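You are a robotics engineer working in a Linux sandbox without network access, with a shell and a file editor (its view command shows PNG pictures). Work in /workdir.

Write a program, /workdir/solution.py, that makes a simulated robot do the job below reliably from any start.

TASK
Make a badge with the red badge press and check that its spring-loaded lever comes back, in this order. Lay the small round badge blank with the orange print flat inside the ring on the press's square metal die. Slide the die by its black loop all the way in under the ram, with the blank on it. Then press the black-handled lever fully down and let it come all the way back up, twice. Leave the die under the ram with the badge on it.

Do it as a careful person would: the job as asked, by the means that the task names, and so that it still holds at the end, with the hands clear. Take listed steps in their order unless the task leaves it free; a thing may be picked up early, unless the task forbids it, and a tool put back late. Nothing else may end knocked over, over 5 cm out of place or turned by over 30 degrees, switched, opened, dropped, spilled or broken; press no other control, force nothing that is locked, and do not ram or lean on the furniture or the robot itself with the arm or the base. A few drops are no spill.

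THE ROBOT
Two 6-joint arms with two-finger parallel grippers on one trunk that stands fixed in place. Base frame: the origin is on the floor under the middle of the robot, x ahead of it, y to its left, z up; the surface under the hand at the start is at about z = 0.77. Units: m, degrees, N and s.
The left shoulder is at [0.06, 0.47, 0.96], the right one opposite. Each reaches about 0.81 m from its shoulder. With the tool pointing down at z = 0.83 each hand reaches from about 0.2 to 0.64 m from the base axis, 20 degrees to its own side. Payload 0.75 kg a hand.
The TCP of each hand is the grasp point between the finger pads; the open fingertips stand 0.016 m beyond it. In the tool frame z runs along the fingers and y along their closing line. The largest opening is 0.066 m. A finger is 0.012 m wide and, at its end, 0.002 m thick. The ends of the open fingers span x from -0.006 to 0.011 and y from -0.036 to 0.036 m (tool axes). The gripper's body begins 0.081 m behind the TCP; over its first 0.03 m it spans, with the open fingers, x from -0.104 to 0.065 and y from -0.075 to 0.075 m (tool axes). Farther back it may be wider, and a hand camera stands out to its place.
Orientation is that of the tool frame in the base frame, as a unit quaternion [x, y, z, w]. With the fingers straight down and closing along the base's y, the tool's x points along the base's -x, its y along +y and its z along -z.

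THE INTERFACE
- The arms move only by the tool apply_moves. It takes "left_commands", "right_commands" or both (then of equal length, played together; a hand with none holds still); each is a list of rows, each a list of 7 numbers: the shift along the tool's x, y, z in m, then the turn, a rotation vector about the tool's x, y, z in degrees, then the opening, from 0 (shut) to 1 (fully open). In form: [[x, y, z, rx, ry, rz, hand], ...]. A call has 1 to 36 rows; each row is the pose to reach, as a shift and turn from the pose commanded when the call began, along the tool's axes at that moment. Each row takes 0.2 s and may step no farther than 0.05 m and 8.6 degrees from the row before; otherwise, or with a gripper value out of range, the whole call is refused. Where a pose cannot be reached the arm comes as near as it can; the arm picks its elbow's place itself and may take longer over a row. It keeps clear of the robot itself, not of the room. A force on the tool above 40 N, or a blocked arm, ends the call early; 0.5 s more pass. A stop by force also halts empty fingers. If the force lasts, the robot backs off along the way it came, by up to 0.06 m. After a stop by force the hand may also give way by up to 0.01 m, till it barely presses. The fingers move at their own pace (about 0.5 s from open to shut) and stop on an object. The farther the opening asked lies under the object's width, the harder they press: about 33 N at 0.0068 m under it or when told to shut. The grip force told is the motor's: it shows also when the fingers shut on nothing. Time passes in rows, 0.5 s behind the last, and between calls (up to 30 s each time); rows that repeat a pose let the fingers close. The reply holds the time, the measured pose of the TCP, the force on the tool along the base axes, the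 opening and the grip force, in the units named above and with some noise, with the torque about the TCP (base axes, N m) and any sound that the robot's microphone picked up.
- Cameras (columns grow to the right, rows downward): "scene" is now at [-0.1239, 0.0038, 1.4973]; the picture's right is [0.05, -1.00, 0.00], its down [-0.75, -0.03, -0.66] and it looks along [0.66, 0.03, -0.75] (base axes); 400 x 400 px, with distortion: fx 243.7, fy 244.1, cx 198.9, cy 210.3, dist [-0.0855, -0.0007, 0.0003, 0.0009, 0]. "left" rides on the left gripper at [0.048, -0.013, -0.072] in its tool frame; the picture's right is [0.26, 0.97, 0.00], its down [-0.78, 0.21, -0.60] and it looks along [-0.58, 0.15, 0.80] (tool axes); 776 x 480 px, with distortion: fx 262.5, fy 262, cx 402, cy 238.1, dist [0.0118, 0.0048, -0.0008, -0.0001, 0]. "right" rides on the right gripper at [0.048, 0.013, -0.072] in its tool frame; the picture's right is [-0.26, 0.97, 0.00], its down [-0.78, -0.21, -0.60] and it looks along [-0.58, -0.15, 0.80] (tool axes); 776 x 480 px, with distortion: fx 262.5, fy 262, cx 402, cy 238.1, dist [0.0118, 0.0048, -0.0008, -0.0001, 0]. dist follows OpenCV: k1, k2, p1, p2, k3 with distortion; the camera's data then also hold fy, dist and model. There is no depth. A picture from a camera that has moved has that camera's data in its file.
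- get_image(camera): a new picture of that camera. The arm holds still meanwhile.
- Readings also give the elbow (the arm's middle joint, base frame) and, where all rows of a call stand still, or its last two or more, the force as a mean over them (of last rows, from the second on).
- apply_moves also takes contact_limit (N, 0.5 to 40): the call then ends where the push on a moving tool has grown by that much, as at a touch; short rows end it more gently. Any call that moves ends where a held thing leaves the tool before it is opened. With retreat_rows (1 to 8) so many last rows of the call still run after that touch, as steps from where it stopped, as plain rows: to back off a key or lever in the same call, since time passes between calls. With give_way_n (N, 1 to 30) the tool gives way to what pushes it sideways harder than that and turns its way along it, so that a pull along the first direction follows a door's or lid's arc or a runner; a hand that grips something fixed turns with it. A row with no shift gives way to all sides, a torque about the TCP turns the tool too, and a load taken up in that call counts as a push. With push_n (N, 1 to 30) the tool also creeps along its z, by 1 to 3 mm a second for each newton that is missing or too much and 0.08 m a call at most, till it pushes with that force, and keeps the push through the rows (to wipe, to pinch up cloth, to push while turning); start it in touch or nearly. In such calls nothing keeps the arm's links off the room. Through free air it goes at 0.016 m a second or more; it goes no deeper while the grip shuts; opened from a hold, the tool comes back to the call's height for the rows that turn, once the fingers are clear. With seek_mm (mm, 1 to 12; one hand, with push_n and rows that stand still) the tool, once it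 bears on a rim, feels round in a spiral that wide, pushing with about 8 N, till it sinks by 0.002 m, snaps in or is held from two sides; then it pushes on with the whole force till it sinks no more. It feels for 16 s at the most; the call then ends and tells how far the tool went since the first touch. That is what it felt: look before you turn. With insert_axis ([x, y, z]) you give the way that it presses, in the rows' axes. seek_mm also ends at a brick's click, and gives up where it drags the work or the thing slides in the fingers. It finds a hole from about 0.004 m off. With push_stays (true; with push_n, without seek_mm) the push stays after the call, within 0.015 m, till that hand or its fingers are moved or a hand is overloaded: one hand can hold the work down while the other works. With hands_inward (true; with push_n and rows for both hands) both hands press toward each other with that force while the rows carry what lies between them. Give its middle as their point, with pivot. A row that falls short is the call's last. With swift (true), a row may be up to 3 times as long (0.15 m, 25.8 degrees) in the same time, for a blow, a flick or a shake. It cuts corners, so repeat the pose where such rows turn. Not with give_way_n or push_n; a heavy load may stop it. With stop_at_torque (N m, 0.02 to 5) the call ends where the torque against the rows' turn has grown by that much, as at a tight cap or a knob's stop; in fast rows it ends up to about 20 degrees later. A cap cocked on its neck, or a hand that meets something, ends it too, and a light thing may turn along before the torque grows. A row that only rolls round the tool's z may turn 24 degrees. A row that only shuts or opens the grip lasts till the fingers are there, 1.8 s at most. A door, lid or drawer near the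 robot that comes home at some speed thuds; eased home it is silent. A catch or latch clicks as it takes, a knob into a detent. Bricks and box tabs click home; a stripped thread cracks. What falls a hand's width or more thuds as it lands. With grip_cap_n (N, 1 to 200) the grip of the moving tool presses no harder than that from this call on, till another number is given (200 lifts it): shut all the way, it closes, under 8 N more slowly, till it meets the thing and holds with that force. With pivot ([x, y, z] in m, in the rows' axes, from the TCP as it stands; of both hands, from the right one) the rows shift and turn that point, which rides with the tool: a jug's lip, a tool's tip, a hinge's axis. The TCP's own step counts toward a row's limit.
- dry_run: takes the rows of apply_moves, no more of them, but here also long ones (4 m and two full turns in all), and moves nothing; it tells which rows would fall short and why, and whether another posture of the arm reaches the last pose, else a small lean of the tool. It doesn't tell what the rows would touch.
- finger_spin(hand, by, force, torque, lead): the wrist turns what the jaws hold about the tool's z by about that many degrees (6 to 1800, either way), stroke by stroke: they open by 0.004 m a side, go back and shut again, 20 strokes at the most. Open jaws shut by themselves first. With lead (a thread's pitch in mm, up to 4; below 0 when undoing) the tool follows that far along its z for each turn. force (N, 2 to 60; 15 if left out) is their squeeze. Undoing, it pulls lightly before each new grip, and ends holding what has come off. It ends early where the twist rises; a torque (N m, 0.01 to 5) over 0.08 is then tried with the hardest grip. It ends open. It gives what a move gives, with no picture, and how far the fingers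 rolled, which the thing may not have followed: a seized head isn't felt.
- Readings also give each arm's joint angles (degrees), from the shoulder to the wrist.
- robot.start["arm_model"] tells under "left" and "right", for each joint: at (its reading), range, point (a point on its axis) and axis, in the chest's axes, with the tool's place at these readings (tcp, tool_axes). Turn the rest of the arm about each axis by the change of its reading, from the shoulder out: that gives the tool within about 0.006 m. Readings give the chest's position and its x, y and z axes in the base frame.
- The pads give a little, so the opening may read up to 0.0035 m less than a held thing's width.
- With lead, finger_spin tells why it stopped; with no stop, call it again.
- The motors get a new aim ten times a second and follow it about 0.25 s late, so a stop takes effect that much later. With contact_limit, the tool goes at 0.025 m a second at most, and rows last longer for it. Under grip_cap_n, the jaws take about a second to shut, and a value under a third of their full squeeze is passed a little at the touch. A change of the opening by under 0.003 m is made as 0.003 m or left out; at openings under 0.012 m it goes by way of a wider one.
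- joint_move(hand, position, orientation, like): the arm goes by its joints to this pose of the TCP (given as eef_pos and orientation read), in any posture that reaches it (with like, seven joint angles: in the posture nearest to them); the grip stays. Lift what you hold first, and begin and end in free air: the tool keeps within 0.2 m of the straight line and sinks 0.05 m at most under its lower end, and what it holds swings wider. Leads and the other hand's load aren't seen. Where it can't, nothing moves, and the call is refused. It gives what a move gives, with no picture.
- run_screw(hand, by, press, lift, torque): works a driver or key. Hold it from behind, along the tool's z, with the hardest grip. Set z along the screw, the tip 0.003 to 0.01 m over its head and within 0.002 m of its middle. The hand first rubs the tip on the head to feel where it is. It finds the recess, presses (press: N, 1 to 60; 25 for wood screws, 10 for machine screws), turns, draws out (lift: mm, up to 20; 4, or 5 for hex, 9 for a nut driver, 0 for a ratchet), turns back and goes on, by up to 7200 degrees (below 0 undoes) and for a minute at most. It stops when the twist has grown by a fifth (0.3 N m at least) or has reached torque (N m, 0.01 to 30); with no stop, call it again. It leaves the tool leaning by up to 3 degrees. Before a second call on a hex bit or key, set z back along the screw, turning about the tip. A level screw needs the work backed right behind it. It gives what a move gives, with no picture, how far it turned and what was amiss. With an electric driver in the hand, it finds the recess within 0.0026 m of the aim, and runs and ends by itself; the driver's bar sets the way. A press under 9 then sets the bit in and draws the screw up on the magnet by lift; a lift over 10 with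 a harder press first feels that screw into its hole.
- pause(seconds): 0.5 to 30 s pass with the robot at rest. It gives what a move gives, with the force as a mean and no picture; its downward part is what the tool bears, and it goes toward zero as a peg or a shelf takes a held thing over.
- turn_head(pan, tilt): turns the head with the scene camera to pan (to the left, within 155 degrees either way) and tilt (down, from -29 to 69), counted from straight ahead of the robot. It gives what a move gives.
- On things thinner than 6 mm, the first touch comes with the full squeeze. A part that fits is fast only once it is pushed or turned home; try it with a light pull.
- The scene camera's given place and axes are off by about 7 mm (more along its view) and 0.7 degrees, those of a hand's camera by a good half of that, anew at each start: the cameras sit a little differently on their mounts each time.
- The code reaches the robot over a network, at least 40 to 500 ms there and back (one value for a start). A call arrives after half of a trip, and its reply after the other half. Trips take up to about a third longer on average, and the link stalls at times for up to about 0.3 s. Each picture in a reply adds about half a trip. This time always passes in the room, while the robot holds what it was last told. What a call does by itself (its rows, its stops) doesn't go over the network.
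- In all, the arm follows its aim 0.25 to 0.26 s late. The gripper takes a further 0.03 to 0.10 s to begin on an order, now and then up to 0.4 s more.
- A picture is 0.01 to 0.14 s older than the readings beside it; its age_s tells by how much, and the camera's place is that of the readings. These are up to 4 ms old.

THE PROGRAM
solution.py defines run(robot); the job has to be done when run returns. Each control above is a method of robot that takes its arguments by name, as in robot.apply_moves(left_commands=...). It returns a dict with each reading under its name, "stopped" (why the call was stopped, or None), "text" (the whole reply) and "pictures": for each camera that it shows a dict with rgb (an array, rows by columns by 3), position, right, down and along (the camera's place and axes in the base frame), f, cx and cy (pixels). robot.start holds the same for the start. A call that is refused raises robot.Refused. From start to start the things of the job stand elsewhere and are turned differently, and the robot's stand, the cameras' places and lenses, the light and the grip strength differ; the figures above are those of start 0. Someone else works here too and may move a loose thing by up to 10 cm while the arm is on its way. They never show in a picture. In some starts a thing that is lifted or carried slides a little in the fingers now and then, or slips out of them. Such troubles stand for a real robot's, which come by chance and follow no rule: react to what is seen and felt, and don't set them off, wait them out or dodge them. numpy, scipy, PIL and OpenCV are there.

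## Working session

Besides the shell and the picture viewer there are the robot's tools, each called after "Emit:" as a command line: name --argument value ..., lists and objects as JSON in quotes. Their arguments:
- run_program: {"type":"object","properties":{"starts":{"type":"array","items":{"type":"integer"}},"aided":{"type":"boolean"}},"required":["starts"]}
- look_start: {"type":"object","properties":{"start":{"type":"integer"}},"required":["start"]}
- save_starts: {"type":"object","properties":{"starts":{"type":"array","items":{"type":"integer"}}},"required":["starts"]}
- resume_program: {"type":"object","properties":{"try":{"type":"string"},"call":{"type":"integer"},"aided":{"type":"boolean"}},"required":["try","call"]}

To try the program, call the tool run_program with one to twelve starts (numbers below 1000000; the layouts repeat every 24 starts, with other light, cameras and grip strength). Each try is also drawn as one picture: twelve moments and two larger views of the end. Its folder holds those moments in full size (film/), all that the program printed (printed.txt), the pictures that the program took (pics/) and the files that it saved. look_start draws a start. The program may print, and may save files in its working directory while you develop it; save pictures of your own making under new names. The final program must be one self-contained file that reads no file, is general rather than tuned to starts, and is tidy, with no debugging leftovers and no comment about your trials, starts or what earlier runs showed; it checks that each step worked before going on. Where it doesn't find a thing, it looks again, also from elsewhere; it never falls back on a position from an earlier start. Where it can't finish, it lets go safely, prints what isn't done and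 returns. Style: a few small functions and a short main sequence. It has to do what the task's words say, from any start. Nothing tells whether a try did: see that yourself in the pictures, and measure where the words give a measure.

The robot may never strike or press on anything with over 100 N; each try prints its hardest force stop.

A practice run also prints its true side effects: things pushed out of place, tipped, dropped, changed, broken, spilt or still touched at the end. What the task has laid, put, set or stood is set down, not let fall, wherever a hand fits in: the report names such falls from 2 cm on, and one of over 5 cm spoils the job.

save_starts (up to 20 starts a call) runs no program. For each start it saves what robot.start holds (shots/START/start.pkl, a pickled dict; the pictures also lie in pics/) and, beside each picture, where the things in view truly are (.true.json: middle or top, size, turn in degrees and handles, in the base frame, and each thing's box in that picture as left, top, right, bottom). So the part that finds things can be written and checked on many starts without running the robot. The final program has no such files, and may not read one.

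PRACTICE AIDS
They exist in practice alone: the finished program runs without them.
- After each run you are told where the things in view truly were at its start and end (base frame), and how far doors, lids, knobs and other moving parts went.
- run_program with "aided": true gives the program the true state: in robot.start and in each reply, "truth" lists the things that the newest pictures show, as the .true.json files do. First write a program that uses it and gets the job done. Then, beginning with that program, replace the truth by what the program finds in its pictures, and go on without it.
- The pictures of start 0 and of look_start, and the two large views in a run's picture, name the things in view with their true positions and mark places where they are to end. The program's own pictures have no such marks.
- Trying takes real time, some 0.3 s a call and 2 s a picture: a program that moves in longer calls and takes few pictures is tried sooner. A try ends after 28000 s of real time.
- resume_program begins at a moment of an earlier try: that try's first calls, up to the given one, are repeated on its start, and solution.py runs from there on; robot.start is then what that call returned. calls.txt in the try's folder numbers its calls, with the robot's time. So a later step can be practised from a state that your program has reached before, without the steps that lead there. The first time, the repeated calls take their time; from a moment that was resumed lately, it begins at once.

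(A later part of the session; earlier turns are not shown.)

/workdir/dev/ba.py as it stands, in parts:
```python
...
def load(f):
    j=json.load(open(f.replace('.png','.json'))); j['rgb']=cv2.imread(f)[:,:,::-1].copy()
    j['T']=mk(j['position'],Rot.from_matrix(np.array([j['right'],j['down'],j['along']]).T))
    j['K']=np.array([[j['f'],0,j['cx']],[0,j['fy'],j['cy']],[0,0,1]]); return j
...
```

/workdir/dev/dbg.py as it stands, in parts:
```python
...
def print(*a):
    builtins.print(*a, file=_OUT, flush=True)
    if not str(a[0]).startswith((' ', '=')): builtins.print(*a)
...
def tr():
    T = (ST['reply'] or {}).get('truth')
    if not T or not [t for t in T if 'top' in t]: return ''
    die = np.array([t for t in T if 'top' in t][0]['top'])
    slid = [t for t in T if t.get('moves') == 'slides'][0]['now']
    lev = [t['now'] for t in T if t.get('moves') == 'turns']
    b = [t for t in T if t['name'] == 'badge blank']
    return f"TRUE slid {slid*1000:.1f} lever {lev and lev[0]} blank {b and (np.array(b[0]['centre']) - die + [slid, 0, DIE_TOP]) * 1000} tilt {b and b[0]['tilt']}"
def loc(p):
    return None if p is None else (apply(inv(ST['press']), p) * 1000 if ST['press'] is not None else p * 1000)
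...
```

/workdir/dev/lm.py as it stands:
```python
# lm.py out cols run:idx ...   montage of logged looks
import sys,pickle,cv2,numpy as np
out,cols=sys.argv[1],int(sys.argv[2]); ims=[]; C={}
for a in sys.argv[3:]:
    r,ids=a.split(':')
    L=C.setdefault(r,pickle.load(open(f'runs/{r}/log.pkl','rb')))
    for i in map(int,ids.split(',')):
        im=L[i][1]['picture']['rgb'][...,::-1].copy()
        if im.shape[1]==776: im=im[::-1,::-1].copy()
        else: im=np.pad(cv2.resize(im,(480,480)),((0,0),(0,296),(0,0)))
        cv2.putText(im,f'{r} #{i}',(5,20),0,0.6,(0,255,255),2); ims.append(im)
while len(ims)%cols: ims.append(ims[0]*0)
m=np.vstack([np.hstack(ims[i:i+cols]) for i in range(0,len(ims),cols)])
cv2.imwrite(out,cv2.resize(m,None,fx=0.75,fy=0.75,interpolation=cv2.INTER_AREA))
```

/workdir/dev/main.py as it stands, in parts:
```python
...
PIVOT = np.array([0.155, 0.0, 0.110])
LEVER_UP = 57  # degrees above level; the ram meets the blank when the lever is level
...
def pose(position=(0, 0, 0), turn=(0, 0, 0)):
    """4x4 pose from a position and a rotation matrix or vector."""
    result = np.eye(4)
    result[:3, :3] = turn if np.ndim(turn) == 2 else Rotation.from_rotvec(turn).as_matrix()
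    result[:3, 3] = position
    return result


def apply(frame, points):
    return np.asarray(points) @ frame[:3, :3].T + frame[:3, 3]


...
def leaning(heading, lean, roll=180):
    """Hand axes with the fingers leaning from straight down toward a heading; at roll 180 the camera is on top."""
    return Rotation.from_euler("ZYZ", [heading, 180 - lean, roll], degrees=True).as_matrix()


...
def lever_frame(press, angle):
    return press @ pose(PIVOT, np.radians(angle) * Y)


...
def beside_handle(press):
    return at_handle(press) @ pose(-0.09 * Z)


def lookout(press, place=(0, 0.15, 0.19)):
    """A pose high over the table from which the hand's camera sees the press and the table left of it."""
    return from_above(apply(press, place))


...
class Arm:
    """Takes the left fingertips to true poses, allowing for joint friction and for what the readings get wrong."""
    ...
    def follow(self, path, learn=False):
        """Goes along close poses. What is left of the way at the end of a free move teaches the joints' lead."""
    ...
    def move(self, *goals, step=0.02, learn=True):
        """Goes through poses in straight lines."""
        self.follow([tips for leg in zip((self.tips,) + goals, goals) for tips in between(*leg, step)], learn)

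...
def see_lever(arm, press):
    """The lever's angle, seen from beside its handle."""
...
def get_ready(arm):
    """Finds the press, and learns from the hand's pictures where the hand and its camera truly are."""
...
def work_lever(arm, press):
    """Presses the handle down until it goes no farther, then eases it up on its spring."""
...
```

```bash
cd /workdir && for s in 3 22; do awk '/== slide_die/{f=1} f' runs/010_start$s/debug.txt | cut -c1-170 | grep -v hand_angle | head -64; done
```

```text
== slide_die
   t 68 tips [-1.7  2.7 76.2] gap 26.4 F [  9. -10.  -7.] TRUE slid 1.4 lever -0.0 blank [ 0.4  1.  42. ] tilt 0 
   t 72 tips [-82.3  -7.9  85.3] gap 26.4 F [ 12. -13.  -7.] TRUE slid 1.4 lever -0.0 blank [ 0.4  1.  42. ] tilt 0 
 look #11 left
  sight [84, 84, 84, 84, 84, 84, 84] True jump [ 1.1  0.5 -0.4] tips [-81.2  -7.5  84.9] turn [-4.1  3.6  6.4]
  see_die [84, 84, 84, 84, 84, 84, 84, 20] [ 2.3 -0.2  0. ]
   t 76 tips [-64.7  -7.8  48.5] gap 26.4 F [-7.  9.  7.] TRUE slid 1.4 lever -0.0 blank [ 0.4  1.  42. ] tilt 0 
 look #12 left
  sight [69, 70, 69, 69, 70, 69, 70] True jump [ 2.8  2.4 -1. ] tips [-61.9  -5.4  47.6] turn [-4.   3.5  6.9]
  see_die [69, 70, 69, 69, 70, 69, 70, 24] [ 2.3 -0.2  0.2]
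   t 77 tips [-64.1  -7.9  46.5] gap 26.4 F [-10.  10.   7.] TRUE slid 1.4 lever -0.0 blank [ 0.4  1.  42. ] tilt 0 
   t 78 tips [-57.1  -8.6  31.6] gap 26.4 F [-10.  10.  10.] TRUE slid 1.4 lever -0.0 blank [ 0.4  1.  42. ] tilt 0 
   t 81 tips [-55.2  -9.   28.7] gap 9.9 F [-2.  1.  4.] TRUE slid 5.9 lever -0.0 blank [ 3.9  1.  42. ] tilt 0 
   t 85 tips [35.6 -6.8 25.8] gap 9.9 F [-19.  16.   6.] TRUE slid 95.0 lever -0.0 blank [93.  1. 42.] tilt 0 
   t 86 tips [40.  -6.4 29.2] gap 26.0 F [-14.  12.   6.] TRUE slid 95.0 lever -0.0 blank [93.  1. 42.] tilt 0 
   t 91 tips [-32.1  -7.2  83.3] gap 26.0 F [ 14. -14.  -8.] TRUE slid 95.0 lever -0.0 blank [93.  1. 42.] tilt 0 
== is_loaded
   t 95 tips [51.9 70.8 98.1] gap 26.0 F [-12.   8.   2.] TRUE slid 95.0 lever -0.0 blank [93.  1. 42.] tilt 0 
 look #13 left
  sight [67, 62, 63, 64, 63, 65, 63] True jump [-6.3 -3.7  5.6] tips [ 45.6  67.1 103.6] turn [-4.9  2.4  6.3]
  see_die [67, 62, 63, 64, 63, 65, 63, 30] [94.4  0.4  1.2]
  see_disc [39, 39] (array([92.2,  1.1, 51.1]), True)
  ring_offset [67, 62, 63, 64, 63, 65, 63, 30, 39, 39] [-2.2  0.7  4.9]
   t 97 tips [ 46.2  67.4 103.1] gap 66.0 F [-15.  11.   1.] TRUE slid 95.0 lever -0.0 blank [93.  1. 42.] tilt 0 
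   t 104 tips [ 32.2  62.8 230.6] gap 66.0 F [ 16. -11.  -5.] TRUE slid 95.0 lever -0.0 blank [93.  1. 42.] tilt 0 
   t 109 tips [ -6.9  50.3 342.8] gap 66.0 F [15. -8. -4.] TRUE slid 95.0 lever -0.0 blank [93.  1. 42.] tilt 0 
 look #14 left
  sight [84, 84, 84, 84, 84, 84, 84] True jump [ 7.7 13.9  3.6] tips [  0.7  64.3 346.4] turn [-4.2  4.   5. ]
  see_lever [84, 84, 84, 84, 84, 84, 84] 57.5
== work_lever
   t 114 tips [ 52.1 -25.9 276. ] gap 66.0 F [-15.  13.   1.] TRUE slid 95.0 lever -0.0 blank [93.  1. 42.] tilt 0 
   t 122 tips [-17.6 -22.7 126. ] gap 66.0 F [14. -1. 19.] TRUE slid 95.0 lever 44.3 blank [93.  1. 42.] tilt 0 
   t 122 tips [-19.3 -23.6 118.5] gap 66.0 F [ 6.  4. 20.] TRUE slid 95.0 lever 46.5 blank [93.  1. 42.] tilt 0 
   t 123 tips [-20.3 -24.8 112.9] gap 66.0 F [11.  0. 20.] TRUE slid 95.0 lever 48.0 blank [93.  1. 42.] tilt 0 
   t 124 tips [-23.1 -27.1 106. ] gap 66.0 F [10. -1. 20.] TRUE slid 95.0 lever 49.8 blank [93.  1. 42.] tilt 0 
   t 125 tips [-24.5 -27.7  98.5] gap 66.0 F [ 5.  3. 20.] TRUE slid 95.0 lever 52.1 blank [93.  1. 42.] tilt 0 
   t 126 tips [-24.8 -29.3  94. ] gap 66.0 F [11. -2. 21.] TRUE slid 95.0 lever 52.9 blank [93.  1. 42.] tilt 0 
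   t 127 tips [-24.7 -29.2  86.5] gap 66.0 F [ 2.  5. 23.] TRUE slid 95.0 lever 55.0 blank [93.  1. 42.] tilt 1 
   t 128 tips [-23.8 -29.6  84.1] gap 66.0 F [-3. 10. 28.] TRUE slid 95.0 lever 55.4 blank [93.  1. 41.] tilt 1 
   t 129 tips [-22.8 -32.9  81.2] gap 66.0 F [-4. 10. 30.] TRUE slid 95.0 lever 55.8 blank [94.  1. 41.] tilt 1 
   t 130 tips [-20.5 -38.9  96.7] gap 66.0 F [-4.  2. 10.] TRUE slid 94.1 lever 51.1 blank [93.1  1.  41. ] tilt 0 stopped in row 2 (left hand): the force on the tool pas
   t 138 tips [ 40.9 -27.3 273.4] gap 66.0 F [-14.  11.   1.] TRUE slid 94.1 lever -0.0 blank [94.1  1.  41. ] tilt 0 
   t 139 tips [ 48.4 -27.9 279.7] gap 66.0 F [-16.  12.   0.] TRUE slid 94.1 lever -0.0 blank [94.1  1.  41. ] tilt 0 
   t 140 tips [ 48.9 -27.7 279.7] gap 66.0 F [-14.  10.   1.] TRUE slid 94.1 lever -0.0 blank [94.1  1.  41. ] tilt 0 
   t 146 tips [-13.1  48.9 340.1] gap 66.0 F [13. -7. -4.] TRUE slid 94.1 lever -0.0 blank [94.1  1.  41. ] tilt 0 
 look #15 left
  sight [73, 74, 73, 72, 73, 54, 72] True jump [  5.7 -13.8  -0.9] tips [ -7.3  35.1 339.2] turn [-4.2  4.4  8.9]
  see_lever [73, 74, 73, 72, 73, 54, 72] 58.0
== work_lever
   t 152 tips [ 48.3 -25.7 279. ] gap 66.0 F [-16.  13.   1.] TRUE slid 94.1 lever -0.0 blank [94.1  1.  41. ] tilt 0 
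   t 159 tips [-15.3 -21.9 123.6] gap 66.0 F [10.  2. 20.] TRUE slid 94.1 lever 43.4 blank [94.1  1.  41. ] tilt 0 
   t 159 tips [-16.6 -23.6 117. ] gap 66.0 F [ 9.  1. 20.] TRUE slid 94.1 lever 45.2 blank [94.1  1.  41. ] tilt 0 
   t 160 tips [-18.5 -24.8 109.2] gap 66.0 F [ 7.  2. 21.] TRUE slid 94.1 lever 47.6 blank [94.1  1.  41. ] tilt 0 
   t 161 tips [-19.  -26.  104.4] gap 66.0 F [ 5.  0. 21.] TRUE slid 94.1 lever 48.7 blank [94.1  1.  41. ] tilt 0 
   t 162 tips [-19.7 -26.7  96.6] gap 66.0 F [ 3.  4. 22.] TRUE slid 94.1 lever 50.8 blank [94.1  1.  41. ] tilt 0 
   t 163 tips [-20.  -28.2  89.5] gap 66.0 F [ 8. -0. 22.] TRUE slid 94.1 lever 52.5 blank [94.1  1.  41. ] tilt 0 
   t 164 tips [-19.9 -29.4  83.4] gap 66.0 F [ 8. -0. 23.] TRUE slid 94.1 lever 54.2 blank [94.1  1.  41. ] tilt 0 
   t 165 tips [-18.6 -30.   79. ] gap 66.0 F [ 7. -0. 25.] TRUE slid 94.2 lever 55.3 blank [94.2  1.  41. ] tilt 1 
   t 166 tips [-18.8 -33.9  75.6] gap 66.0 F [ 3. -0. 29.] TRUE slid 94.6 lever 56.0 blank [94.6  1.  41. ] tilt 0 
   t 167 tips [-18.1 -35.3  75.5] gap 66.0 F [-6.  7. 35.] TRUE slid 94.7 lever 56.3 blank [94.7  1.  41. ] tilt 0 
   t 168 tips [-15.9 -37.5  76.6] gap 66.0 F [-3.  5. 38.] TRUE slid 94.7 lever 56.4 blank [94.7  1.  41. ] tilt 0 
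   t 176 tips [ 34.5 -26.2 261.8] gap 66.0 F [ 2. -1. -8.] TRUE slid 93.7 lever -0.0 blank [94.7  1.  41. ] tilt 0 
   t 178 tips [ 48.9 -27.9 278.8] gap 66.0 F [-16.  12.   2.] TRUE slid 93.7 lever -0.0 blank [94.7  1.  41. ] tilt 0 
   t 180 tips [ 49.1 -27.9 278.9] gap 66.0 F [-14.  11.   1.] TRUE slid 93.7 lever -0.0 blank [94.7  1.  41. ] tilt 0 
== slide_die
   t 47 tips [-1.1  1.4 73.7] gap 25.6 F [ 16. -13.  -6.] TRUE slid 0.0 lever -0.0 blank [-1.  0. 41.] tilt 0 
   t 52 tips [-82.5  -7.7  84.9] gap 25.6 F [ 15. -14.  -6.] TRUE slid 0.0 lever -0.0 blank [-1.  0. 41.] tilt 0 
 look #9 left
  sight [111, 112, 111, 112, 112, 112, 111] True jump [-0.9  0.5  0.2] tips [-83.4  -7.2  85. ] turn [ 1.3 -1.8 -3. ]
  see_die [111, 112, 111, 112, 112, 112, 111, 25] [ 0.5  0.5 -0.2]
   t 55 tips [-65.4  -9.3  50.3] gap 25.6 F [-11.  10.   8.] TRUE slid 0.0 lever -0.0 blank [-1.  0. 41.] tilt 0 
 look #10 left
  sight [96, 96, 96, 96, 96, 96, 96] True jump [ 0.1 -0.2  0.1] tips [-65.3  -9.5  50.4] turn [ 1.3 -1.9 -3.1]
  see_die [96, 96, 96, 96, 96, 96, 96, 25] [ 1.  -0.1 -0.1]
   t 56 tips [-64.9  -8.2  46.6] gap 25.6 F [-11.  10.   5.] TRUE slid 0.0 lever -0.0 blank [-1.  0. 41.] tilt 0 
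   t 58 tips [-58.4  -9.3  31.6] gap 25.6 F [-11.   9.   8.] TRUE slid 0.0 lever -0.0 blank [-1.  0. 41.] tilt 0 
   t 60 tips [-56.5  -9.2  30.3] gap 10.0 F [-13.  12.   7.] TRUE slid 4.2 lever -0.0 blank [ 2.2  0.  42. ] tilt 0 
   t 67 tips [34.4 -9.4 29.7] gap 10.0 F [-29.  19.   9.] TRUE slid 95.0 lever -0.0 blank [92.  0. 42.] tilt 0 
   t 68 tips [38.5 -8.9 31.6] gap 26.0 F [-19.  14.   7.] TRUE slid 95.0 lever -0.0 blank [92.  0. 41.] tilt 0 
   t 73 tips [-32.9  -7.6  83. ] gap 26.0 F [ 18. -14.  -7.] TRUE slid 95.0 lever -0.0 blank [92.  0. 41.] tilt 0 
== is_loaded
   t 77 tips [49.9 69.9 99.2] gap 26.0 F [-22.  11.   1.] TRUE slid 95.0 lever -0.0 blank [92.  0. 41.] tilt 0 
 look #11 left
  sight [76, 76, 75, 77, 76, 76, 76] True jump [-0.7  0.3  1.7] tips [ 49.1  70.2 100.9] turn [ 1.7 -2.  -2.6]
  see_die [76, 76, 75, 77, 76, 76, 76, 33] [93.9  0.1  1. ]
  see_disc [36, 36] (array([91.4,  0.8, 51.2]), True)
  ring_offset [76, 76, 75, 77, 76, 76, 76, 33, 36, 36] [-2.5  0.7  5.2]
   t 79 tips [ 49.4  70.2 101.1] gap 66.0 F [-13.   8.   2.] TRUE slid 95.0 lever -0.0 blank [92.  0. 41.] tilt 0 
   t 87 tips [ 32.9  62.8 225. ] gap 66.0 F [ 17. -10.  -4.] TRUE slid 95.0 lever -0.0 blank [92.  0. 41.] tilt 0 
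   t 91 tips [ -6.3  50.  341.1] gap 66.0 F [18. -9. -4.] TRUE slid 95.0 lever -0.0 blank [92.  0. 41.] tilt 0 
 look #12 left
  sight [85, 86, 85, 86, 85, 85, 86] True jump [ 5.1 -0.9 -0.1] tips [ -1.2  49.2 341. ] turn [ 1.9 -1.5 -1.3]
  see_lever [85, 86, 85, 86, 85, 85, 86] 59.0
== work_lever
   t 97 tips [ 52.  -26.6 278.4] gap 66.0 F [-19.  14.   1.] TRUE slid 95.0 lever -0.0 blank [92.  0. 41.] tilt 0 
   t 104 tips [-16.9 -20.  135.5] gap 66.0 F [12.  1. 21.] TRUE slid 95.0 lever 42.7 blank [92.  0. 41.] tilt 0 
   t 105 tips [-18.6 -21.6 128. ] gap 66.0 F [ 9.  2. 22.] TRUE slid 95.0 lever 44.8 blank [92.  0. 41.] tilt 0 
   t 106 tips [-20.6 -24.1 121.6] gap 66.0 F [ 9.  1. 24.] TRUE slid 95.0 lever 46.5 blank [92.  0. 41.] tilt 0 
   t 107 tips [-21.7 -24.3 114.1] gap 66.0 F [ 2.  5. 24.] TRUE slid 95.0 lever 48.4 blank [92.  0. 41.] tilt 0 
   t 107 tips [-22.9 -25.5 107.4] gap 66.0 F [ 5.  2. 23.] TRUE slid 95.0 lever 50.2 blank [92.  0. 41.] tilt 0 
   t 108 tips [-25.6 -29.4  99.9] gap 66.0 F [ 5. -2. 24.] TRUE slid 95.0 lever 51.8 blank [92.  0. 41.] tilt 0 
   t 109 tips [-26.3 -29.9  92.6] gap 66.0 F [-6.  6. 26.] TRUE slid 95.0 lever 53.6 blank [92.  0. 41.] tilt 0 
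   t 110 tips [-26.7 -31.1  85.7] gap 66.0 F [-1.  3. 27.] TRUE slid 95.0 lever 55.2 blank [93.  0. 42.] tilt 1 
   t 111 tips [-26.6 -34.5  82.2] gap 66.0 F [-4.  4. 28.] TRUE slid 95.0 lever 55.9 blank [93.  0. 41.] tilt 1 
   t 112 tips [-25.1 -34.4  82.5] gap 66.0 F [-1.  1. 32.] TRUE slid 95.0 lever 56.0 blank [94.  0. 41.] tilt 0 
   t 113 tips [-19.6 -42.3 110.7] gap 66.0 F [-4.  2. 14.] TRUE slid 93.9 lever 48.7 blank [92.9  0.  41. ] tilt 0 stopped in row 2 (left hand): the force on the tool pas
   t 121 tips [ 46.8 -28.7 265.4] gap 66.0 F [-19.  13.   2.] TRUE slid 93.9 lever -0.0 blank [92.9  1.  41. ] tilt 0 
   t 122 tips [ 48.8 -29.4 267.4] gap 66.0 F [-19.  12.   2.] TRUE slid 93.9 lever -0.0 blank [92.9  1.  41. ] tilt 0 
   t 123 tips [ 50.5 -29.2 266.4] gap 66.0 F [-14.   9.   1.] TRUE slid 93.9 lever -0.0 blank [92.9  1.  41. ] tilt 0 
   t 128 tips [ -9.9  45.3 331.7] gap 66.0 F [18. -8. -4.] TRUE slid 93.9 lever -0.0 blank [92.9  0.  41. ] tilt 0 
 look #13 left
  sight [82, 82, 82, 82, 82, 82, 82] True jump [ 2.2 -9.7  0.1] tips [ -7.6  35.6 331.9] turn [ 2.3 -1.3  0.7]
  see_lever [82, 82, 82, 82, 82, 82, 82] 59.5
== work_lever
   t 134 tips [ 49.9 -27.7 268.4] gap 66.0 F [-19.  14.   1.] TRUE slid 93.9 lever -0.0 blank [92.9  0.  41. ] tilt 0 
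   t 141 tips [-16.3 -17.7 129.4] gap 66.0 F [ 5.  4. 23.] TRUE slid 93.9 lever 44.8 blank [92.9  0.  41. ] tilt 0 
   t 142 tips [-17.8 -19.1 122.2] gap 66.0 F [ 7.  3. 24.] TRUE slid 93.9 lever 46.9 blank [92.9  0.  41. ] tilt 0 
   t 142 tips [-18.5 -20.5 117. ] gap 66.0 F [12. -2. 23.] TRUE slid 93.9 lever 48.2 blank [92.9  0.  41. ] tilt 0 
   t 143 tips [-19.4 -21.5 109.5] gap 66.0 F [ 7.  0. 25.] TRUE slid 93.9 lever 50.2 blank [92.9  0.  41. ] tilt 0 
   t 144 tips [-20.1 -22.2 103.1] gap 66.0 F [ 3.  2. 25.] TRUE slid 93.9 lever 51.9 blank [92.9  0.  41. ] tilt 0 
   t 145 tips [-22.9 -25.6  94.8] gap 66.0 F [ 3. -1. 28.] TRUE slid 93.9 lever 53.8 blank [92.9  0.  41. ] tilt 0 
   t 146 tips [-24.3 -27.5  88.2] gap 66.0 F [-0.  1. 26.] TRUE slid 93.9 lever 55.2 blank [92.9  0.  41. ] tilt 1 
   t 146 tips [-23.9 -28.7  85.1] gap 66.0 F [-2.  3. 31.] TRUE slid 94.5 lever 55.9 blank [93.5  0.  41. ] tilt 1 
   t 148 tips [-22.9 -32.   83.9] gap 66.0 F [ 4. -2. 32.] TRUE slid 94.3 lever 56.0 blank [94.3  0.  41. ] tilt 0 
   t 148 tips [-21.2 -33.4  83.6] gap 66.0 F [-7.  4. 38.] TRUE slid 94.3 lever 56.2 blank [94.3  0.  41. ] tilt 0 
   t 149 tips [-16.5 -38.2 112.7] gap 66.0 F [-5.  3. 16.] TRUE slid 93.1 lever 48.5 blank [93.1  0.  41. ] tilt 0 stopped in row 2 (left hand): the force on the tool pas
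   t 157 tips [ 46.6 -30.2 269. ] gap 66.0 F [-18.  12.   2.] TRUE slid 93.1 lever -0.0 blank [93.1  0.  41. ] tilt 0 
   t 158 tips [ 49.4 -29.9 270. ] gap 66.0 F [-19.  12.   0.] TRUE slid 93.1 lever -0.0 blank [93.1  0.  41. ] tilt 0 
```

```bash
cd /workdir && python3 - <<'EOF'
s=open('dev/dbg.py').read()
s=s.replace('''    return f"TRUE slid {slid*1000:.1f} lever''','''    top = [t for t in T if 'top' in t][0]; turn = [v for k, v in top.items() if 'turn' in k]
    return f"TRUE die {die[:2] * 1000} {turn} slid {slid*1000:.1f} lever''')
open('dev/dbg.py','w').write(s)
EOF
cat > dev/x_lever.py <<'EOF'

def run(robot):
    robot.start.setdefault('arm_model', pickle.load(open('/workdir/shots/2/start.pkl','rb'))['arm_model']) if 'arm_model' not in robot.start else None
    arm = Arm(robot)
    press = get_ready(arm)
    _send = Arm.send
    see_lever(arm, press)
    def send(self, aims, **o):
        for i in range(0, len(aims), 3): _send(self, aims[i:i + 3], **o)
    Arm.send = send
    work_lever(arm, press)
EOF
cat dev/main.py dev/dbg.py dev/x_lever.py > solution.py; grep -n "" runs/010_start3/calls.txt | sed -n 52,66p | cut -c1-150
```

```text
52:52 84.8 s apply_moves
53:53 86.1 s apply_moves
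54:54 90.8 s apply_moves
55:55 95.0 s apply_moves
56:56 95.1 s get_image
57:57 96.7 s apply_moves
58:58 104.5 s apply_moves
59:59 108.6 s apply_moves
60:60 108.8 s get_image
61:61 114.5 s apply_moves
62:62 121.6 s apply_moves
63:63 122.5 s apply_moves
64:64 123.4 s apply_moves
65:65 124.2 s apply_moves
66:66 125.1 s apply_moves
```

Emit:
resume_program --try "010_start3" --call 57 --aided true

```text
start 3: the program ran to its end; ended at 163 s after 44 calls; force stops 1, the hardest at 40 N; side effects: none; picture: runs/011_start3/film.png
truly, at the start (base frame, m): badge blank middle [0.594, 0.197, 0.774], turned -30.0 degrees; badge die top [0.47, 0.0, 0.806], turned -90.0 degrees; badge die middle [0.464, 0.0, 0.798], slid to 0.0 (shut 0.0, open 0.095); badge press lever middle [0.559, 0.0, 0.955], turned to -0.0 degrees (shut 0.0, open 60.0)
truly, at the end (base frame, m): badge blank middle [0.558, 0.008, 0.811], turned -57.0 degrees; badge die top [0.559, 0.007, 0.806], turned -94.0 degrees; badge die middle [0.553, 0.008, 0.798], slid to 0.0939 (shut 0.0, open 0.095); badge press lever middle [0.553, 0.008, 0.955], turned to -0.0 degrees (shut 0.0, open 60.0); badge press middle [0.52, 0.01, 0.832], turned -94.0 degrees; taper candle middle [0.715, -0.293, 1.103], turned 90.0 degrees; taper candle middle [0.633, -0.404, 1.103], turned 90.0 degrees; taper candle middle [0.73, -0.39, 1.148], turned 90.0 degrees
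truly, parts that move: badge die slides from 0 (shut) to 95 (open) mm: 0 at the start, 0 to 95 on the way, 93.9 at the end; badge press lever turns from 0 (shut) to 60 (open) degrees: -0 at the start, -0 to 55.9 on the way, -0 at the end
```

```bash
cd /workdir && awk '/== work_lever/{f=1} f' runs/011_start3/debug.txt | cut -c1-170 | grep -v hand_angle
```

```text
== work_lever
   t 124 tips [ 24.4  60.9 276.1] gap 66.0 F [-13.   6.   3.] TRUE die [565.   0.] [] slid 95.0 lever -0.0 blank [93.  1. 42.] tilt 0 
   t 126 tips [ 40.4   9.5 274.8] gap 66.0 F [-14.  11.   1.] TRUE die [565.   0.] [] slid 95.0 lever -0.0 blank [93.  1. 42.] tilt 0 
   t 128 tips [ 51.4 -25.3 273.9] gap 66.0 F [-16.  13.   1.] TRUE die [565.   0.] [] slid 95.0 lever -0.0 blank [93.  1. 42.] tilt 0 
   t 130 tips [ 35.5 -26.7 259.2] gap 66.0 F [ 17. -14.  -6.] TRUE die [565.   0.] [] slid 95.0 lever -0.0 blank [93.  1. 42.] tilt 0 
   t 132 tips [ 27.6 -22.3 232.7] gap 66.0 F [ 4. -0. 13.] TRUE die [565.   0.] [] slid 95.0 lever 7.1 blank [93.  1. 42.] tilt 0 
   t 134 tips [ 17.4 -20.5 216.5] gap 66.0 F [ 8.  0. 14.] TRUE die [565.   0.] [] slid 95.0 lever 13.1 blank [93.  1. 42.] tilt 0 
   t 135 tips [  9.  -19.3 199.6] gap 66.0 F [ 9.  2. 14.] TRUE die [565.   0.] [] slid 95.0 lever 19.3 blank [93.  1. 42.] tilt 0 
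   t 136 tips [  2.2 -19.4 183. ] gap 66.0 F [12.  3. 14.] TRUE die [565.   0.] [] slid 95.0 lever 25.1 blank [93.  1. 42.] tilt 0 
   t 138 tips [ -5.1 -20.1 164.5] gap 66.0 F [13.  3. 15.] TRUE die [565.   0.] [] slid 95.0 lever 31.8 blank [93.  1. 42.] tilt 0 
   t 139 tips [-11.4 -21.1 144.5] gap 66.0 F [13.  3. 17.] TRUE die [565.   0.] [] slid 95.0 lever 38.7 blank [93.  1. 42.] tilt 0 
   t 140 tips [-17.3 -23.8 125.1] gap 66.0 F [14. -1. 18.] TRUE die [565.   0.] [] slid 95.0 lever 45.1 blank [93.  1. 42.] tilt 0 
   t 141 tips [-18.7 -23.8 118.5] gap 66.0 F [ 7.  4. 19.] TRUE die [565.   0.] [] slid 95.0 lever 47.1 blank [93.  1. 42.] tilt 0 
   t 142 tips [-21.2 -25.4 111.5] gap 66.0 F [ 4.  7. 20.] TRUE die [565.   0.] [] slid 95.0 lever 49.1 blank [93.  1. 42.] tilt 0 
   t 143 tips [-22.1 -26.3 105.7] gap 66.0 F [ 3.  9. 22.] TRUE die [565.   0.] [] slid 95.0 lever 50.6 blank [93.  1. 42.] tilt 0 
   t 144 tips [-24.7 -27.8  98.4] gap 66.0 F [-2.  9. 21.] TRUE die [565.   0.] [] slid 95.0 lever 52.6 blank [93.  1. 42.] tilt 0 
   t 144 tips [-26.  -29.2  90.5] gap 66.0 F [ 2.  5. 22.] TRUE die [565.   0.] [] slid 95.0 lever 54.5 blank [93.  1. 42.] tilt 0 
   t 145 tips [-25.1 -30.2  86.8] gap 66.0 F [-2.  9. 27.] TRUE die [565.   0.] [] slid 95.0 lever 55.2 blank [93.  1. 41.] tilt 1 
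   t 146 tips [-24.6 -32.   83.7] gap 66.0 F [-2.  9. 29.] TRUE die [565.   0.] [] slid 95.0 lever 55.6 blank [94.  1. 41.] tilt 1 
   t 147 tips [-23.5 -34.5  82. ] gap 66.0 F [-8. 13. 32.] TRUE die [565.   0.] [] slid 95.0 lever 55.9 blank [94.  1. 41.] tilt 1 
   t 149 tips [-20.9 -41.9  97.7] gap 66.0 F [-4.  2. 10.] TRUE die [564.   0.] [] slid 93.9 lever 51.4 blank [92.9  1.  41. ] tilt 0 stopped in row 2 (left hand): the fo
   t 151 tips [-37.8 -35.9 135.5] gap 66.0 F [ 1. -7.  9.] TRUE die [560.   5.] [] slid 93.9 lever 39.9 blank [93.9  0.  41. ] tilt 0 
   t 153 tips [-36.4 -36.1 154.4] gap 66.0 F [  5. -10.   6.] TRUE die [559.   6.] [] slid 93.9 lever 34.8 blank [93.9  1.  41. ] tilt 0 
   t 154 tips [-33.2 -37.  173.6] gap 66.0 F [  2. -11.   5.] TRUE die [559.   7.] [] slid 93.9 lever 29.8 blank [92.9  0.  41. ] tilt 0 
   t 155 tips [-25.4 -38.3 194.1] gap 66.0 F [  1. -11.   6.] TRUE die [559.   8.] [] slid 93.9 lever 24.2 blank [92.9  0.  41. ] tilt 1 
   t 156 tips [ -7.5 -35.3 215.4] gap 66.0 F [ 7. -8.  4.] TRUE die [559.   7.] [] slid 93.9 lever 16.9 blank [92.9  1.  41. ] tilt 0 
   t 158 tips [ 15.1 -27.1 226.2] gap 66.0 F [2. 0. 2.] TRUE die [559.   7.] [] slid 93.9 lever 10.3 blank [92.9  1.  41. ] tilt 0 
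   t 159 tips [ 33.5 -23.5 245.3] gap 66.0 F [ 6. -1. -7.] TRUE die [559.   7.] [] slid 93.9 lever 1.9 blank [92.9  1.  41. ] tilt 0 
   t 162 tips [ 42.  -27.6 268.6] gap 66.0 F [-13.  10.   0.] TRUE die [559.   7.] [] slid 93.9 lever -0.0 blank [92.9  1.  41. ] tilt 0 
   t 162 tips [ 48.4 -28.  278. ] gap 66.0 F [-16.  12.   1.] TRUE die [559.   7.] [] slid 93.9 lever -0.0 blank [92.9  1.  41. ] tilt 0 
```

```bash
cd /workdir && python3 -c "
import pickle
L=pickle.load(open('runs/010_start3/log.pkl','rb'))
for t in L[-1][1]['truth']: print(t)
"
```

```text
{'name': 'badge blank', 'centre': [0.552, 0.016, 0.811], 'size': [0.038, 0.038, 0.007], 'yaw': -61.0, 'tilt': 0, 'foot_top_z': [0.808, 0.815]}
{'name': 'badge die', 'top': [0.551, 0.015, 0.806], 'size': [0.044, 0.044], 'yaw': -98.0}
{'name': 'badge die', 'centre': [0.546, 0.016, 0.798], 'handles': [[0.489, 0.024, 0.798]], 'moves': 'slides', 'axis': [0.99, -0.13, 0.0], 'now': 0.0937, 'shut_open': [0.0, 0.095]}
{'name': 'badge press lever', 'centre': [0.546, 0.016, 0.955], 'handles': [[0.515, 0.02, 1.031]], 'moves': 'turns', 'axis': [-0.13, -0.99, 0.0], 'pivot': [0.612, 0.007, 0.88], 'now': -0.0, 'shut_open': [0.0, 60.0]}
{'name': 'badge press', 'centre': [0.513, 0.021, 0.832], 'size': [0.11, 0.25, 0.125], 'yaw': -98.0, 'tilt': 0, 'foot_top_z': [0.77, 0.895]}
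```

```bash
cd /workdir && sed -i "s/turn = \[v for k, v in top.items() if 'turn' in k\]/turn = top['yaw'] + 90/" dev/dbg.py && cat > dev/x_lever.py <<'EOF'

def contact(arm, press):
    x, _, z = apply(inv(press) @ arm.tips, -0.028 * Z) - PIVOT
    r = np.sqrt(x * x + z * z - 0.023 ** 2)
    return np.degrees(np.arctan2(z, -x) + np.arctan2(0.023, r)), r

def handle(press, angle, r, sink):
    lean = np.interp(angle, (0, LEVER_UP), (65, 105))
    sink = np.interp(angle, (LEVER_UP - 6, LEVER_UP), (sink, 0))
    return pose(-sink * Z) @ lever_frame(press, angle) @ pose((-r, 0, -0.023), leaning(-82, lean, -90)) @ pose(0.028 * Z)

def stroke(arm, press, r, sink, adapt):
    print('== variant', r, sink, adapt)
    def arc(start, end):
        nonlocal r
        path = [handle(press, angle, r, sink) for angle in np.linspace(start, end, int(abs(end - start) / 2) + 1)[1:]]
        arm.follow(path)
        a, now = contact(arm, press)
        print(f'  cmd {end} {loc(path[-1][:3, 3])} contact {a:.1f} {now * 1000:.0f}')
        if adapt: r = now
        return a
    arm.move(beside_handle(press), handle(press, 63, r, sink))
    low = 2 + round(sink * 150) * 2
    reached = [arc(63, 37), arc(37, low)]
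    with suppress(Trouble):
        for aim in range(low, -20, -2):
            reached.append(arc(aim, aim - 2))
            if len(reached) > 3 and reached[-3] - reached[-1] < 1.5:
                break
    arc(contact(arm, press)[0] + sink * 150, 63)

def run(robot):
    arm = Arm(robot)
    _send = Arm.send
    def send(self, aims, **o):
        for i in range(0, len(aims), 4): _send(self, aims[i:i + 4], **o)
    for v in (0.19, 0, False), (0.2, 0, True), (0.2, 0.025, True):
        Arm.send = _send
        press = get_ready(arm)
        see_lever(arm, press)
        Arm.send = send
        stroke(arm, press, *v)
        Arm.send = _send
        arm.move(beside_handle(press), lookout(press))
EOF
cat dev/main.py dev/dbg.py dev/x_lever.py > solution.py
```

```text
(no output)
```

Emit:
resume_program --try "010_start3" --call 57 --aided true

```text
start 3: the program crashed; ended at 256 s after 90 calls; force stops 0; side effects: none; picture: runs/012_start3/film.png
truly, at the start (base frame, m): badge blank middle [0.594, 0.197, 0.774], turned -30.0 degrees; badge die top [0.47, 0.0, 0.806], turned -90.0 degrees; badge die middle [0.464, 0.0, 0.798], slid to 0.0 (shut 0.0, open 0.095); badge press lever middle [0.559, 0.0, 0.955], turned to -0.0 degrees (shut 0.0, open 60.0)
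truly, at the end (base frame, m): badge blank middle [0.554, 0.014, 0.811], turned -61.0 degrees; badge die top [0.554, 0.014, 0.806], turned -98.0 degrees; badge die middle [0.548, 0.015, 0.798], slid to 0.0944 (shut 0.0, open 0.095); badge press lever middle [0.548, 0.015, 0.955], turned to -0.0 degrees (shut 0.0, open 60.0); badge press middle [0.515, 0.02, 0.832], turned -98.0 degrees
truly, parts that move: badge die slides from 0 (shut) to 95 (open) mm: 0 at the start, 0 to 95 on the way, 94.4 at the end; badge press lever turns from 0 (shut) to 60 (open) degrees: -0 at the start, -0 to 56 on the way, -0 at the end
Traceback (most recent call last):
  File "solution.py", line 864, in run
    press = get_ready(arm)
  File "solution.py", line 802, in g
    r = f(*a, **k)
  File "solution.py", line 580, in get_ready
    press = find_press(arm.robot)
  File "solution.py", line 466, in find_press
    raise Trouble("the press was not found")
<run_path>.Trouble: the press was not found
```

```bash
cd /workdir && awk '/== variant/{f=1} /== get_ready/{f=0} f' runs/012_start3/debug.txt | sed -e 's/gap 66.0 //' -e 's/blank.*tilt.//' | cut -c1-130
```

```text
== variant 0.19 0 False
   t 124 tips [ 31.6  44.1 272.5] F [-13.  10.   1.] TRUE die [565.   0.] 0.0 slid 95.0 lever -0.0 0 
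   t 128 tips [ 56.  -25.5 267.1] F [-16.  14.   2.] TRUE die [565.   0.] 0.0 slid 95.0 lever -0.0 0 
   t 130 tips [ 39.7 -25.3 252.3] F [ 18. -14.  -5.] TRUE die [565.   0.] 0.0 slid 95.0 lever -0.0 0 
   t 132 tips [ 27.8 -20.  240.3] F [10. -4.  9.] TRUE die [565.   0.] 0.0 slid 95.0 lever 5.2 0 
   t 133 tips [ 16.2 -17.1 224.7] F [11.  1. 10.] TRUE die [565.   0.] 0.0 slid 95.0 lever 11.3 0 
   t 134 tips [ 13.6 -17.1 220.5] F [ 9.  4. 12.] TRUE die [565.   0.] 0.0 slid 95.0 lever 12.8 0 
  cmd 37 [ -7.2 -27.7 204. ] contact 44.5 182
   t 136 tips [ -0.4 -19.9 195.1] F [ 9.  3. 12.] TRUE die [565.   0.] 0.0 slid 95.0 lever 21.6 0 
   t 137 tips [-10.  -21.4 169.5] F [ 9.  2. 14.] TRUE die [565.   0.] 0.0 slid 95.0 lever 29.9 0 
   t 139 tips [-17.2 -23.3 142.2] F [11.  0. 12.] TRUE die [565.   0.] 0.0 slid 95.0 lever 38.2 0 
   t 140 tips [-21.5 -26.6 113.2] F [ 4.  3. 16.] TRUE die [565.   0.] 0.0 slid 95.0 lever 46.2 0 
   t 141 tips [-21.1 -27.1 107. ] F [ 7. -1. 16.] TRUE die [565.   0.] 0.0 slid 95.0 lever 47.9 0 
  cmd 2 [-32.5 -25.4  82.3] contact 9.6 179
   t 142 tips [-20.4 -27.8 102.4] F [ 9. -3. 15.] TRUE die [565.   0.] 0.0 slid 95.0 lever 49.1 0 
  cmd 0 [-31.5 -25.1  75.2] contact 8.3 178
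   t 143 tips [-20.  -28.4  95. ] F [ 7. -3. 17.] TRUE die [565.   0.] 0.0 slid 95.0 lever 51.6 0 
  cmd -2 [-30.1 -25.1  68.7] contact 5.9 178
   t 144 tips [-19.6 -29.5  90. ] F [ 4.  0. 18.] TRUE die [565.   0.] 0.0 slid 95.0 lever 53.2 0 
  cmd -4 [-28.6 -25.1  62.2] contact 4.3 178
   t 145 tips [-18.2 -30.5  85.5] F [ 6. -3. 18.] TRUE die [565.   0.] 0.0 slid 95.0 lever 54.9 0 
  cmd -6 [-26.8 -25.1  55.9] contact 2.8 178
   t 146 tips [-16.7 -32.   84.3] F [ 1.  1. 21.] TRUE die [565.   0.] 0.0 slid 95.0 lever 55.6 1 
  cmd -8 [-24.8 -25.1  49.6] contact 2.3 177
   t 147 tips [-15.  -34.8  83.8] F [ 2. -0. 25.] TRUE die [565.   0.] 0.0 slid 95.0 lever 56.0 1 
  cmd -10 [-22.6 -25.1  43.3] contact 2.0 176
   t 151 tips [-26.7 -30.9 135.3] F [ 6. -9.  2.] TRUE die [560.   3.] -2.0 slid 94.4 lever 38.6 0 
   t 152 tips [-26.9 -31.6 160.8] F [  6. -11.   2.] TRUE die [559.   5.] -3.0 slid 94.4 lever 31.4 0 
   t 154 tips [-22.  -31.  187.1] F [ 6. -9.  0.] TRUE die [559.   5.] -3.0 slid 94.4 lever 24.7 0 
   t 155 tips [ -9.3 -29.8 211.4] F [ 3. -5. -0.] TRUE die [559.   5.] -3.0 slid 94.4 lever 17.4 0 
   t 157 tips [  6.3 -27.1 232.5] F [ 5. -5. -2.] TRUE die [559.   5.] -3.0 slid 94.4 lever 10.2 0 
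   t 158 tips [ 28.  -25.2 251. ] F [ 4. -2. -3.] TRUE die [559.   5.] -3.0 slid 94.4 lever 2.0 0 
   t 160 tips [ 45.  -27.3 264. ] F [-3.  3. -7.] TRUE die [559.   5.] -3.0 slid 94.4 lever -0.0 0 
   t 161 tips [ 57.1 -28.7 266.8] F [-16.  12.   2.] TRUE die [559.   5.] -3.0 slid 94.4 lever -0.0 0 
  cmd 63 [ 56.4 -26.8 268.8] contact 62.9 188
   t 169 tips [ 11.7 106.8 233.4] F [14. -7. -5.] TRUE die [559.   5.] -3.0 slid 94.4 lever -0.0 0 
   t 176 tips [ -0.2 149.7 189.8] F [-11.   8.  -2.] TRUE die [559.   5.] -3.0 slid 94.4 lever -0.0 0 
== variant 0.2 0 True
   t 197 tips [ 25.1  59.8 276.6] F [-14.   6.   3.] TRUE die [559.   5.] -3.0 slid 94.4 lever -0.0 0 
   t 200 tips [ 46.6  -7.9 276.7] F [-15.  11.   1.] TRUE die [559.   5.] -3.0 slid 94.4 lever -0.0 0 
   t 201 tips [ 51.7 -26.5 275.5] F [-15.  12.   2.] TRUE die [559.   5.] -3.0 slid 94.4 lever -0.0 0 
   t 204 tips [ 33.  -25.5 259.7] F [ 7. -6.  5.] TRUE die [559.   5.] -3.0 slid 94.4 lever -0.0 0 
   t 205 tips [ 17.8 -20.1 245.2] F [11. -4.  7.] TRUE die [558.   5.] -3.0 slid 94.4 lever 6.2 0 
   t 207 tips [  6.7 -16.3 229.6] F [ 9.  2. 10.] TRUE die [558.   5.] -3.0 slid 94.4 lever 11.8 0 
   t 208 tips [  2.4 -17.1 223.1] F [ 3.  6. 10.] TRUE die [558.   5.] -3.0 slid 94.4 lever 14.0 0 
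  cmd 37 [-15.2 -27.7 210. ] contact 42.8 193
   t 209 tips [ -7.2 -22.1 197.7] F [10.  1. 13.] TRUE die [558.   5.] -3.0 slid 94.4 lever 21.5 0 
   t 211 tips [-16.6 -22.3 171.9] F [ 9.  2. 14.] TRUE die [558.   5.] -3.0 slid 94.4 lever 29.5 0 
   t 212 tips [-23.5 -26.3 140.6] F [ 5.  1. 13.] TRUE die [558.   5.] -3.0 slid 94.4 lever 38.1 0 
   t 214 tips [-25.5 -28.  113.7] F [ 9. -4. 15.] TRUE die [558.   5.] -3.0 slid 94.4 lever 45.3 0 
   t 215 tips [-25.8 -28.  105.6] F [ 3.  2. 16.] TRUE die [558.   5.] -3.0 slid 94.4 lever 47.5 0 
  cmd 2 [-35.6 -25.4  82.4] contact 9.0 183
   t 216 tips [-23.  -33.8 100. ] F [-11.   9.  16.] TRUE die [558.   5.] -3.0 slid 94.4 lever 47.9 0 
  cmd 0 [-24.8 -25.1  75.2] contact 7.5 180
   t 217 tips [-21.5 -34.1  94.4] F [ 2. -6. 18.] TRUE die [558.   5.] -3.0 slid 94.4 lever 49.7 0 
  cmd -2 [-20.4 -25.1  69. ] contact 5.8 179
   t 218 tips [-20.8 -34.7  87.3] F [-0. -5. 18.] TRUE die [558.   5.] -3.0 slid 94.4 lever 52.2 0 
  cmd -4 [-17.7 -25.1  63. ] contact 3.5 179
   t 219 tips [-20.  -35.3  80.7] F [-2. -1. 18.] TRUE die [558.   5.] -3.0 slid 94.4 lever 54.4 0 
  cmd -6 [-16.  -25.1  57. ] contact 1.3 179
   t 220 tips [-17.5 -36.7  79.6] F [-1. -4. 19.] TRUE die [558.   5.] -3.0 slid 94.5 lever 55.3 1 
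  cmd -8 [-14.  -25.1  51.1] contact 0.9 177
   t 221 tips [-13.7 -40.1  78.6] F [-16.   6.  23.] TRUE die [559.   5.] -3.0 slid 94.7 lever 55.7 1 
  cmd -10 [-10.2 -25.1  45.5] contact 0.4 174
   t 224 tips [-18.8 -36.7 131.3] F [  2. -11.   5.] TRUE die [557.   8.] -5.0 slid 94.4 lever 37.6 0 
   t 226 tips [-18.4 -35.5 153.5] F [  1. -10.   3.] TRUE die [555.  12.] -7.0 slid 94.4 lever 31.0 0 
   t 227 tips [-14.3 -35.  175.9] F [ 2. -9.  0.] TRUE die [554.  14.] -8.0 slid 94.4 lever 24.8 0 
   t 228 tips [  1.1 -30.  200.6] F [ 2. -5.  1.] TRUE die [554.  14.] -8.0 slid 94.4 lever 17.2 0 
   t 230 tips [ 15.7 -26.7 220. ] F [ 4. -3. -0.] TRUE die [554.  14.] -8.0 slid 94.4 lever 10.4 0 
   t 231 tips [ 33.2 -25.3 237.2] F [ 3. -2. -3.] TRUE die [554.  14.] -8.0 slid 94.4 lever 3.0 0 
   t 233 tips [ 49.1 -25.9 246.9] F [-2.  3. -6.] TRUE die [554.  14.] -8.0 slid 94.4 lever -0.0 0 
   t 235 tips [ 63.6 -26.5 251.6] F [-14.   9.   2.] TRUE die [554.  14.] -8.0 slid 94.4 lever -0.0 0 
  cmd 63 [ 63.7 -26.8 254.5] contact 62.5 172
   t 243 tips [ 13.7 104.9 236.8] F [15. -7. -5.] TRUE die [554.  14.] -8.0 slid 94.4 lever -0.0 0 
   t 249 tips [ -1.  150.4 191.5] F [-12.  10.  -2.] TRUE die [554.  14.] -8.0 slid 94.4 lever -0.0 0 
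```

```bash
cd /workdir && grep -E "look #|spot_press|== get" runs/012_start3/debug.txt | cut -c1-140; ls runs/012_start3; python3 dev/lm.py dev/o.png 3 012_start3:8,9,10,11,12,13
```

```text
== get_ready
 look #0 scene
  spot_press [55] None
 look #1 left
  spot_press [5] None
 look #2 right
  spot_press [79] (array([456.1,  17.3, 770. ]), array([0. , 0. , 3.1]))
 look #3 left
 look #4 left
 look #5 left
 look #6 left
== get_ready
 look #7 scene
  spot_press [54] None
 look #8 left
  spot_press [41] None
 look #9 right
  spot_press [90] (array([450.2,  26.5, 770. ]), array([0. , 0. , 0.2]))
 look #10 left
 look #11 left
== get_ready
 look #12 scene
  spot_press [46] None
 look #13 left
  spot_press [39] None
 look #14 right
  spot_press [23] None
 look #15 scene
  spot_press [53] None
 look #16 scene
  spot_press [54] None
 look #17 scene
  spot_press [52] None
calls.txt
debug.txt
film
film.png
pics
printed.txt
solution.pyTraceback (most recent call last):
  File "/workdir/dev/lm.py", line 6, in <module>
    L=C.setdefault(r,pickle.load(open(f'runs/{r}/log.pkl','rb')))
                                 ~~~~^^^^^^^^^^^^^^^^^^^^^^^^^^
FileNotFoundError: [Errno 2] No such file or directory: 'runs/012_start3/log.pkl'
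```

```bash
cd /workdir && ls runs/012_start3/pics | tail -40 | tr '\n' ' '; cat dev/mont.py; cat dev/t9.py
```

```text
075_scene.json 075_scene.png 076_left.json 076_left.png 077_right.json 077_right.png 081_left.json 081_left.png 084_left.json 084_left.png 086_left.json 086_left.png 091_left.json 091_left.png 125_scene.json 125_scene.png 126_left.json 126_left.png 127_right.json 127_right.png 131_left.json 131_left.png 136_left.json 136_left.png 169_scene.json 169_scene.png 170_left.json 170_left.png 171_right.json 171_right.png 173_scene.json 173_scene.png 175_scene.json 175_scene.png 177_scene.json 177_scene.png import sys,cv2,numpy as np
out=sys.argv[1]; cols=int(sys.argv[2]); fs=sys.argv[3:]
ims=[]
for f in fs:
    im=cv2.imread(f)
    if im.shape[1]==776: im=im[::-1,::-1].copy()
    else:
        im=cv2.resize(im,(480,480)); im=np.pad(im,((0,0),(0,296),(0,0)))
    cv2.putText(im,f.split('/')[-1]+' '+f.split('/')[-3],(5,20),0,0.6,(0,255,255),2)
    ims.append(im)
while len(ims)%cols: ims.append(ims[0]*0)
cv2.imwrite(out,np.vstack([np.hstack(ims[i:i+cols]) for i in range(0,len(ims),cols)]))
import sys,pickle,json; sys.path.insert(0,'dev')
src=open('dev/main.py').read().replace("return view.place @ press if miss < 0.8 and count > 60 else None","return view.place @ press,miss,count")
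exec(src); np.set_printoptions(precision=0,suppress=True,linewidth=200)
for s in range(24):
    d=pickle.load(open(f'shots/{s}/start.pkl','rb'))
    T=json.load(open(f'shots/{s}/pics/000_scene.true.json'))['things']
    b=np.array([t for t in T if 'top' in t][0]['top']); o=f'{s:2d}'
    for c in ('scene','left','right'):
        q,m,n=spot_press(View(d['pictures'][c]))
        o+=f' | {c} miss {m:.2f} n {n:3.0f} err {(q[:2,3]-b[:2])*1000} {np.degrees(turn_of(q)[2]):.1f}'
    print(o)
```

```bash
cd /workdir && P=runs/012_start3/pics; python3 dev/mont.py dev/o.png 2 $P/169_scene.png $P/170_left.png $P/171_right.png $P/177_scene.png
```

```text
(no output)
```

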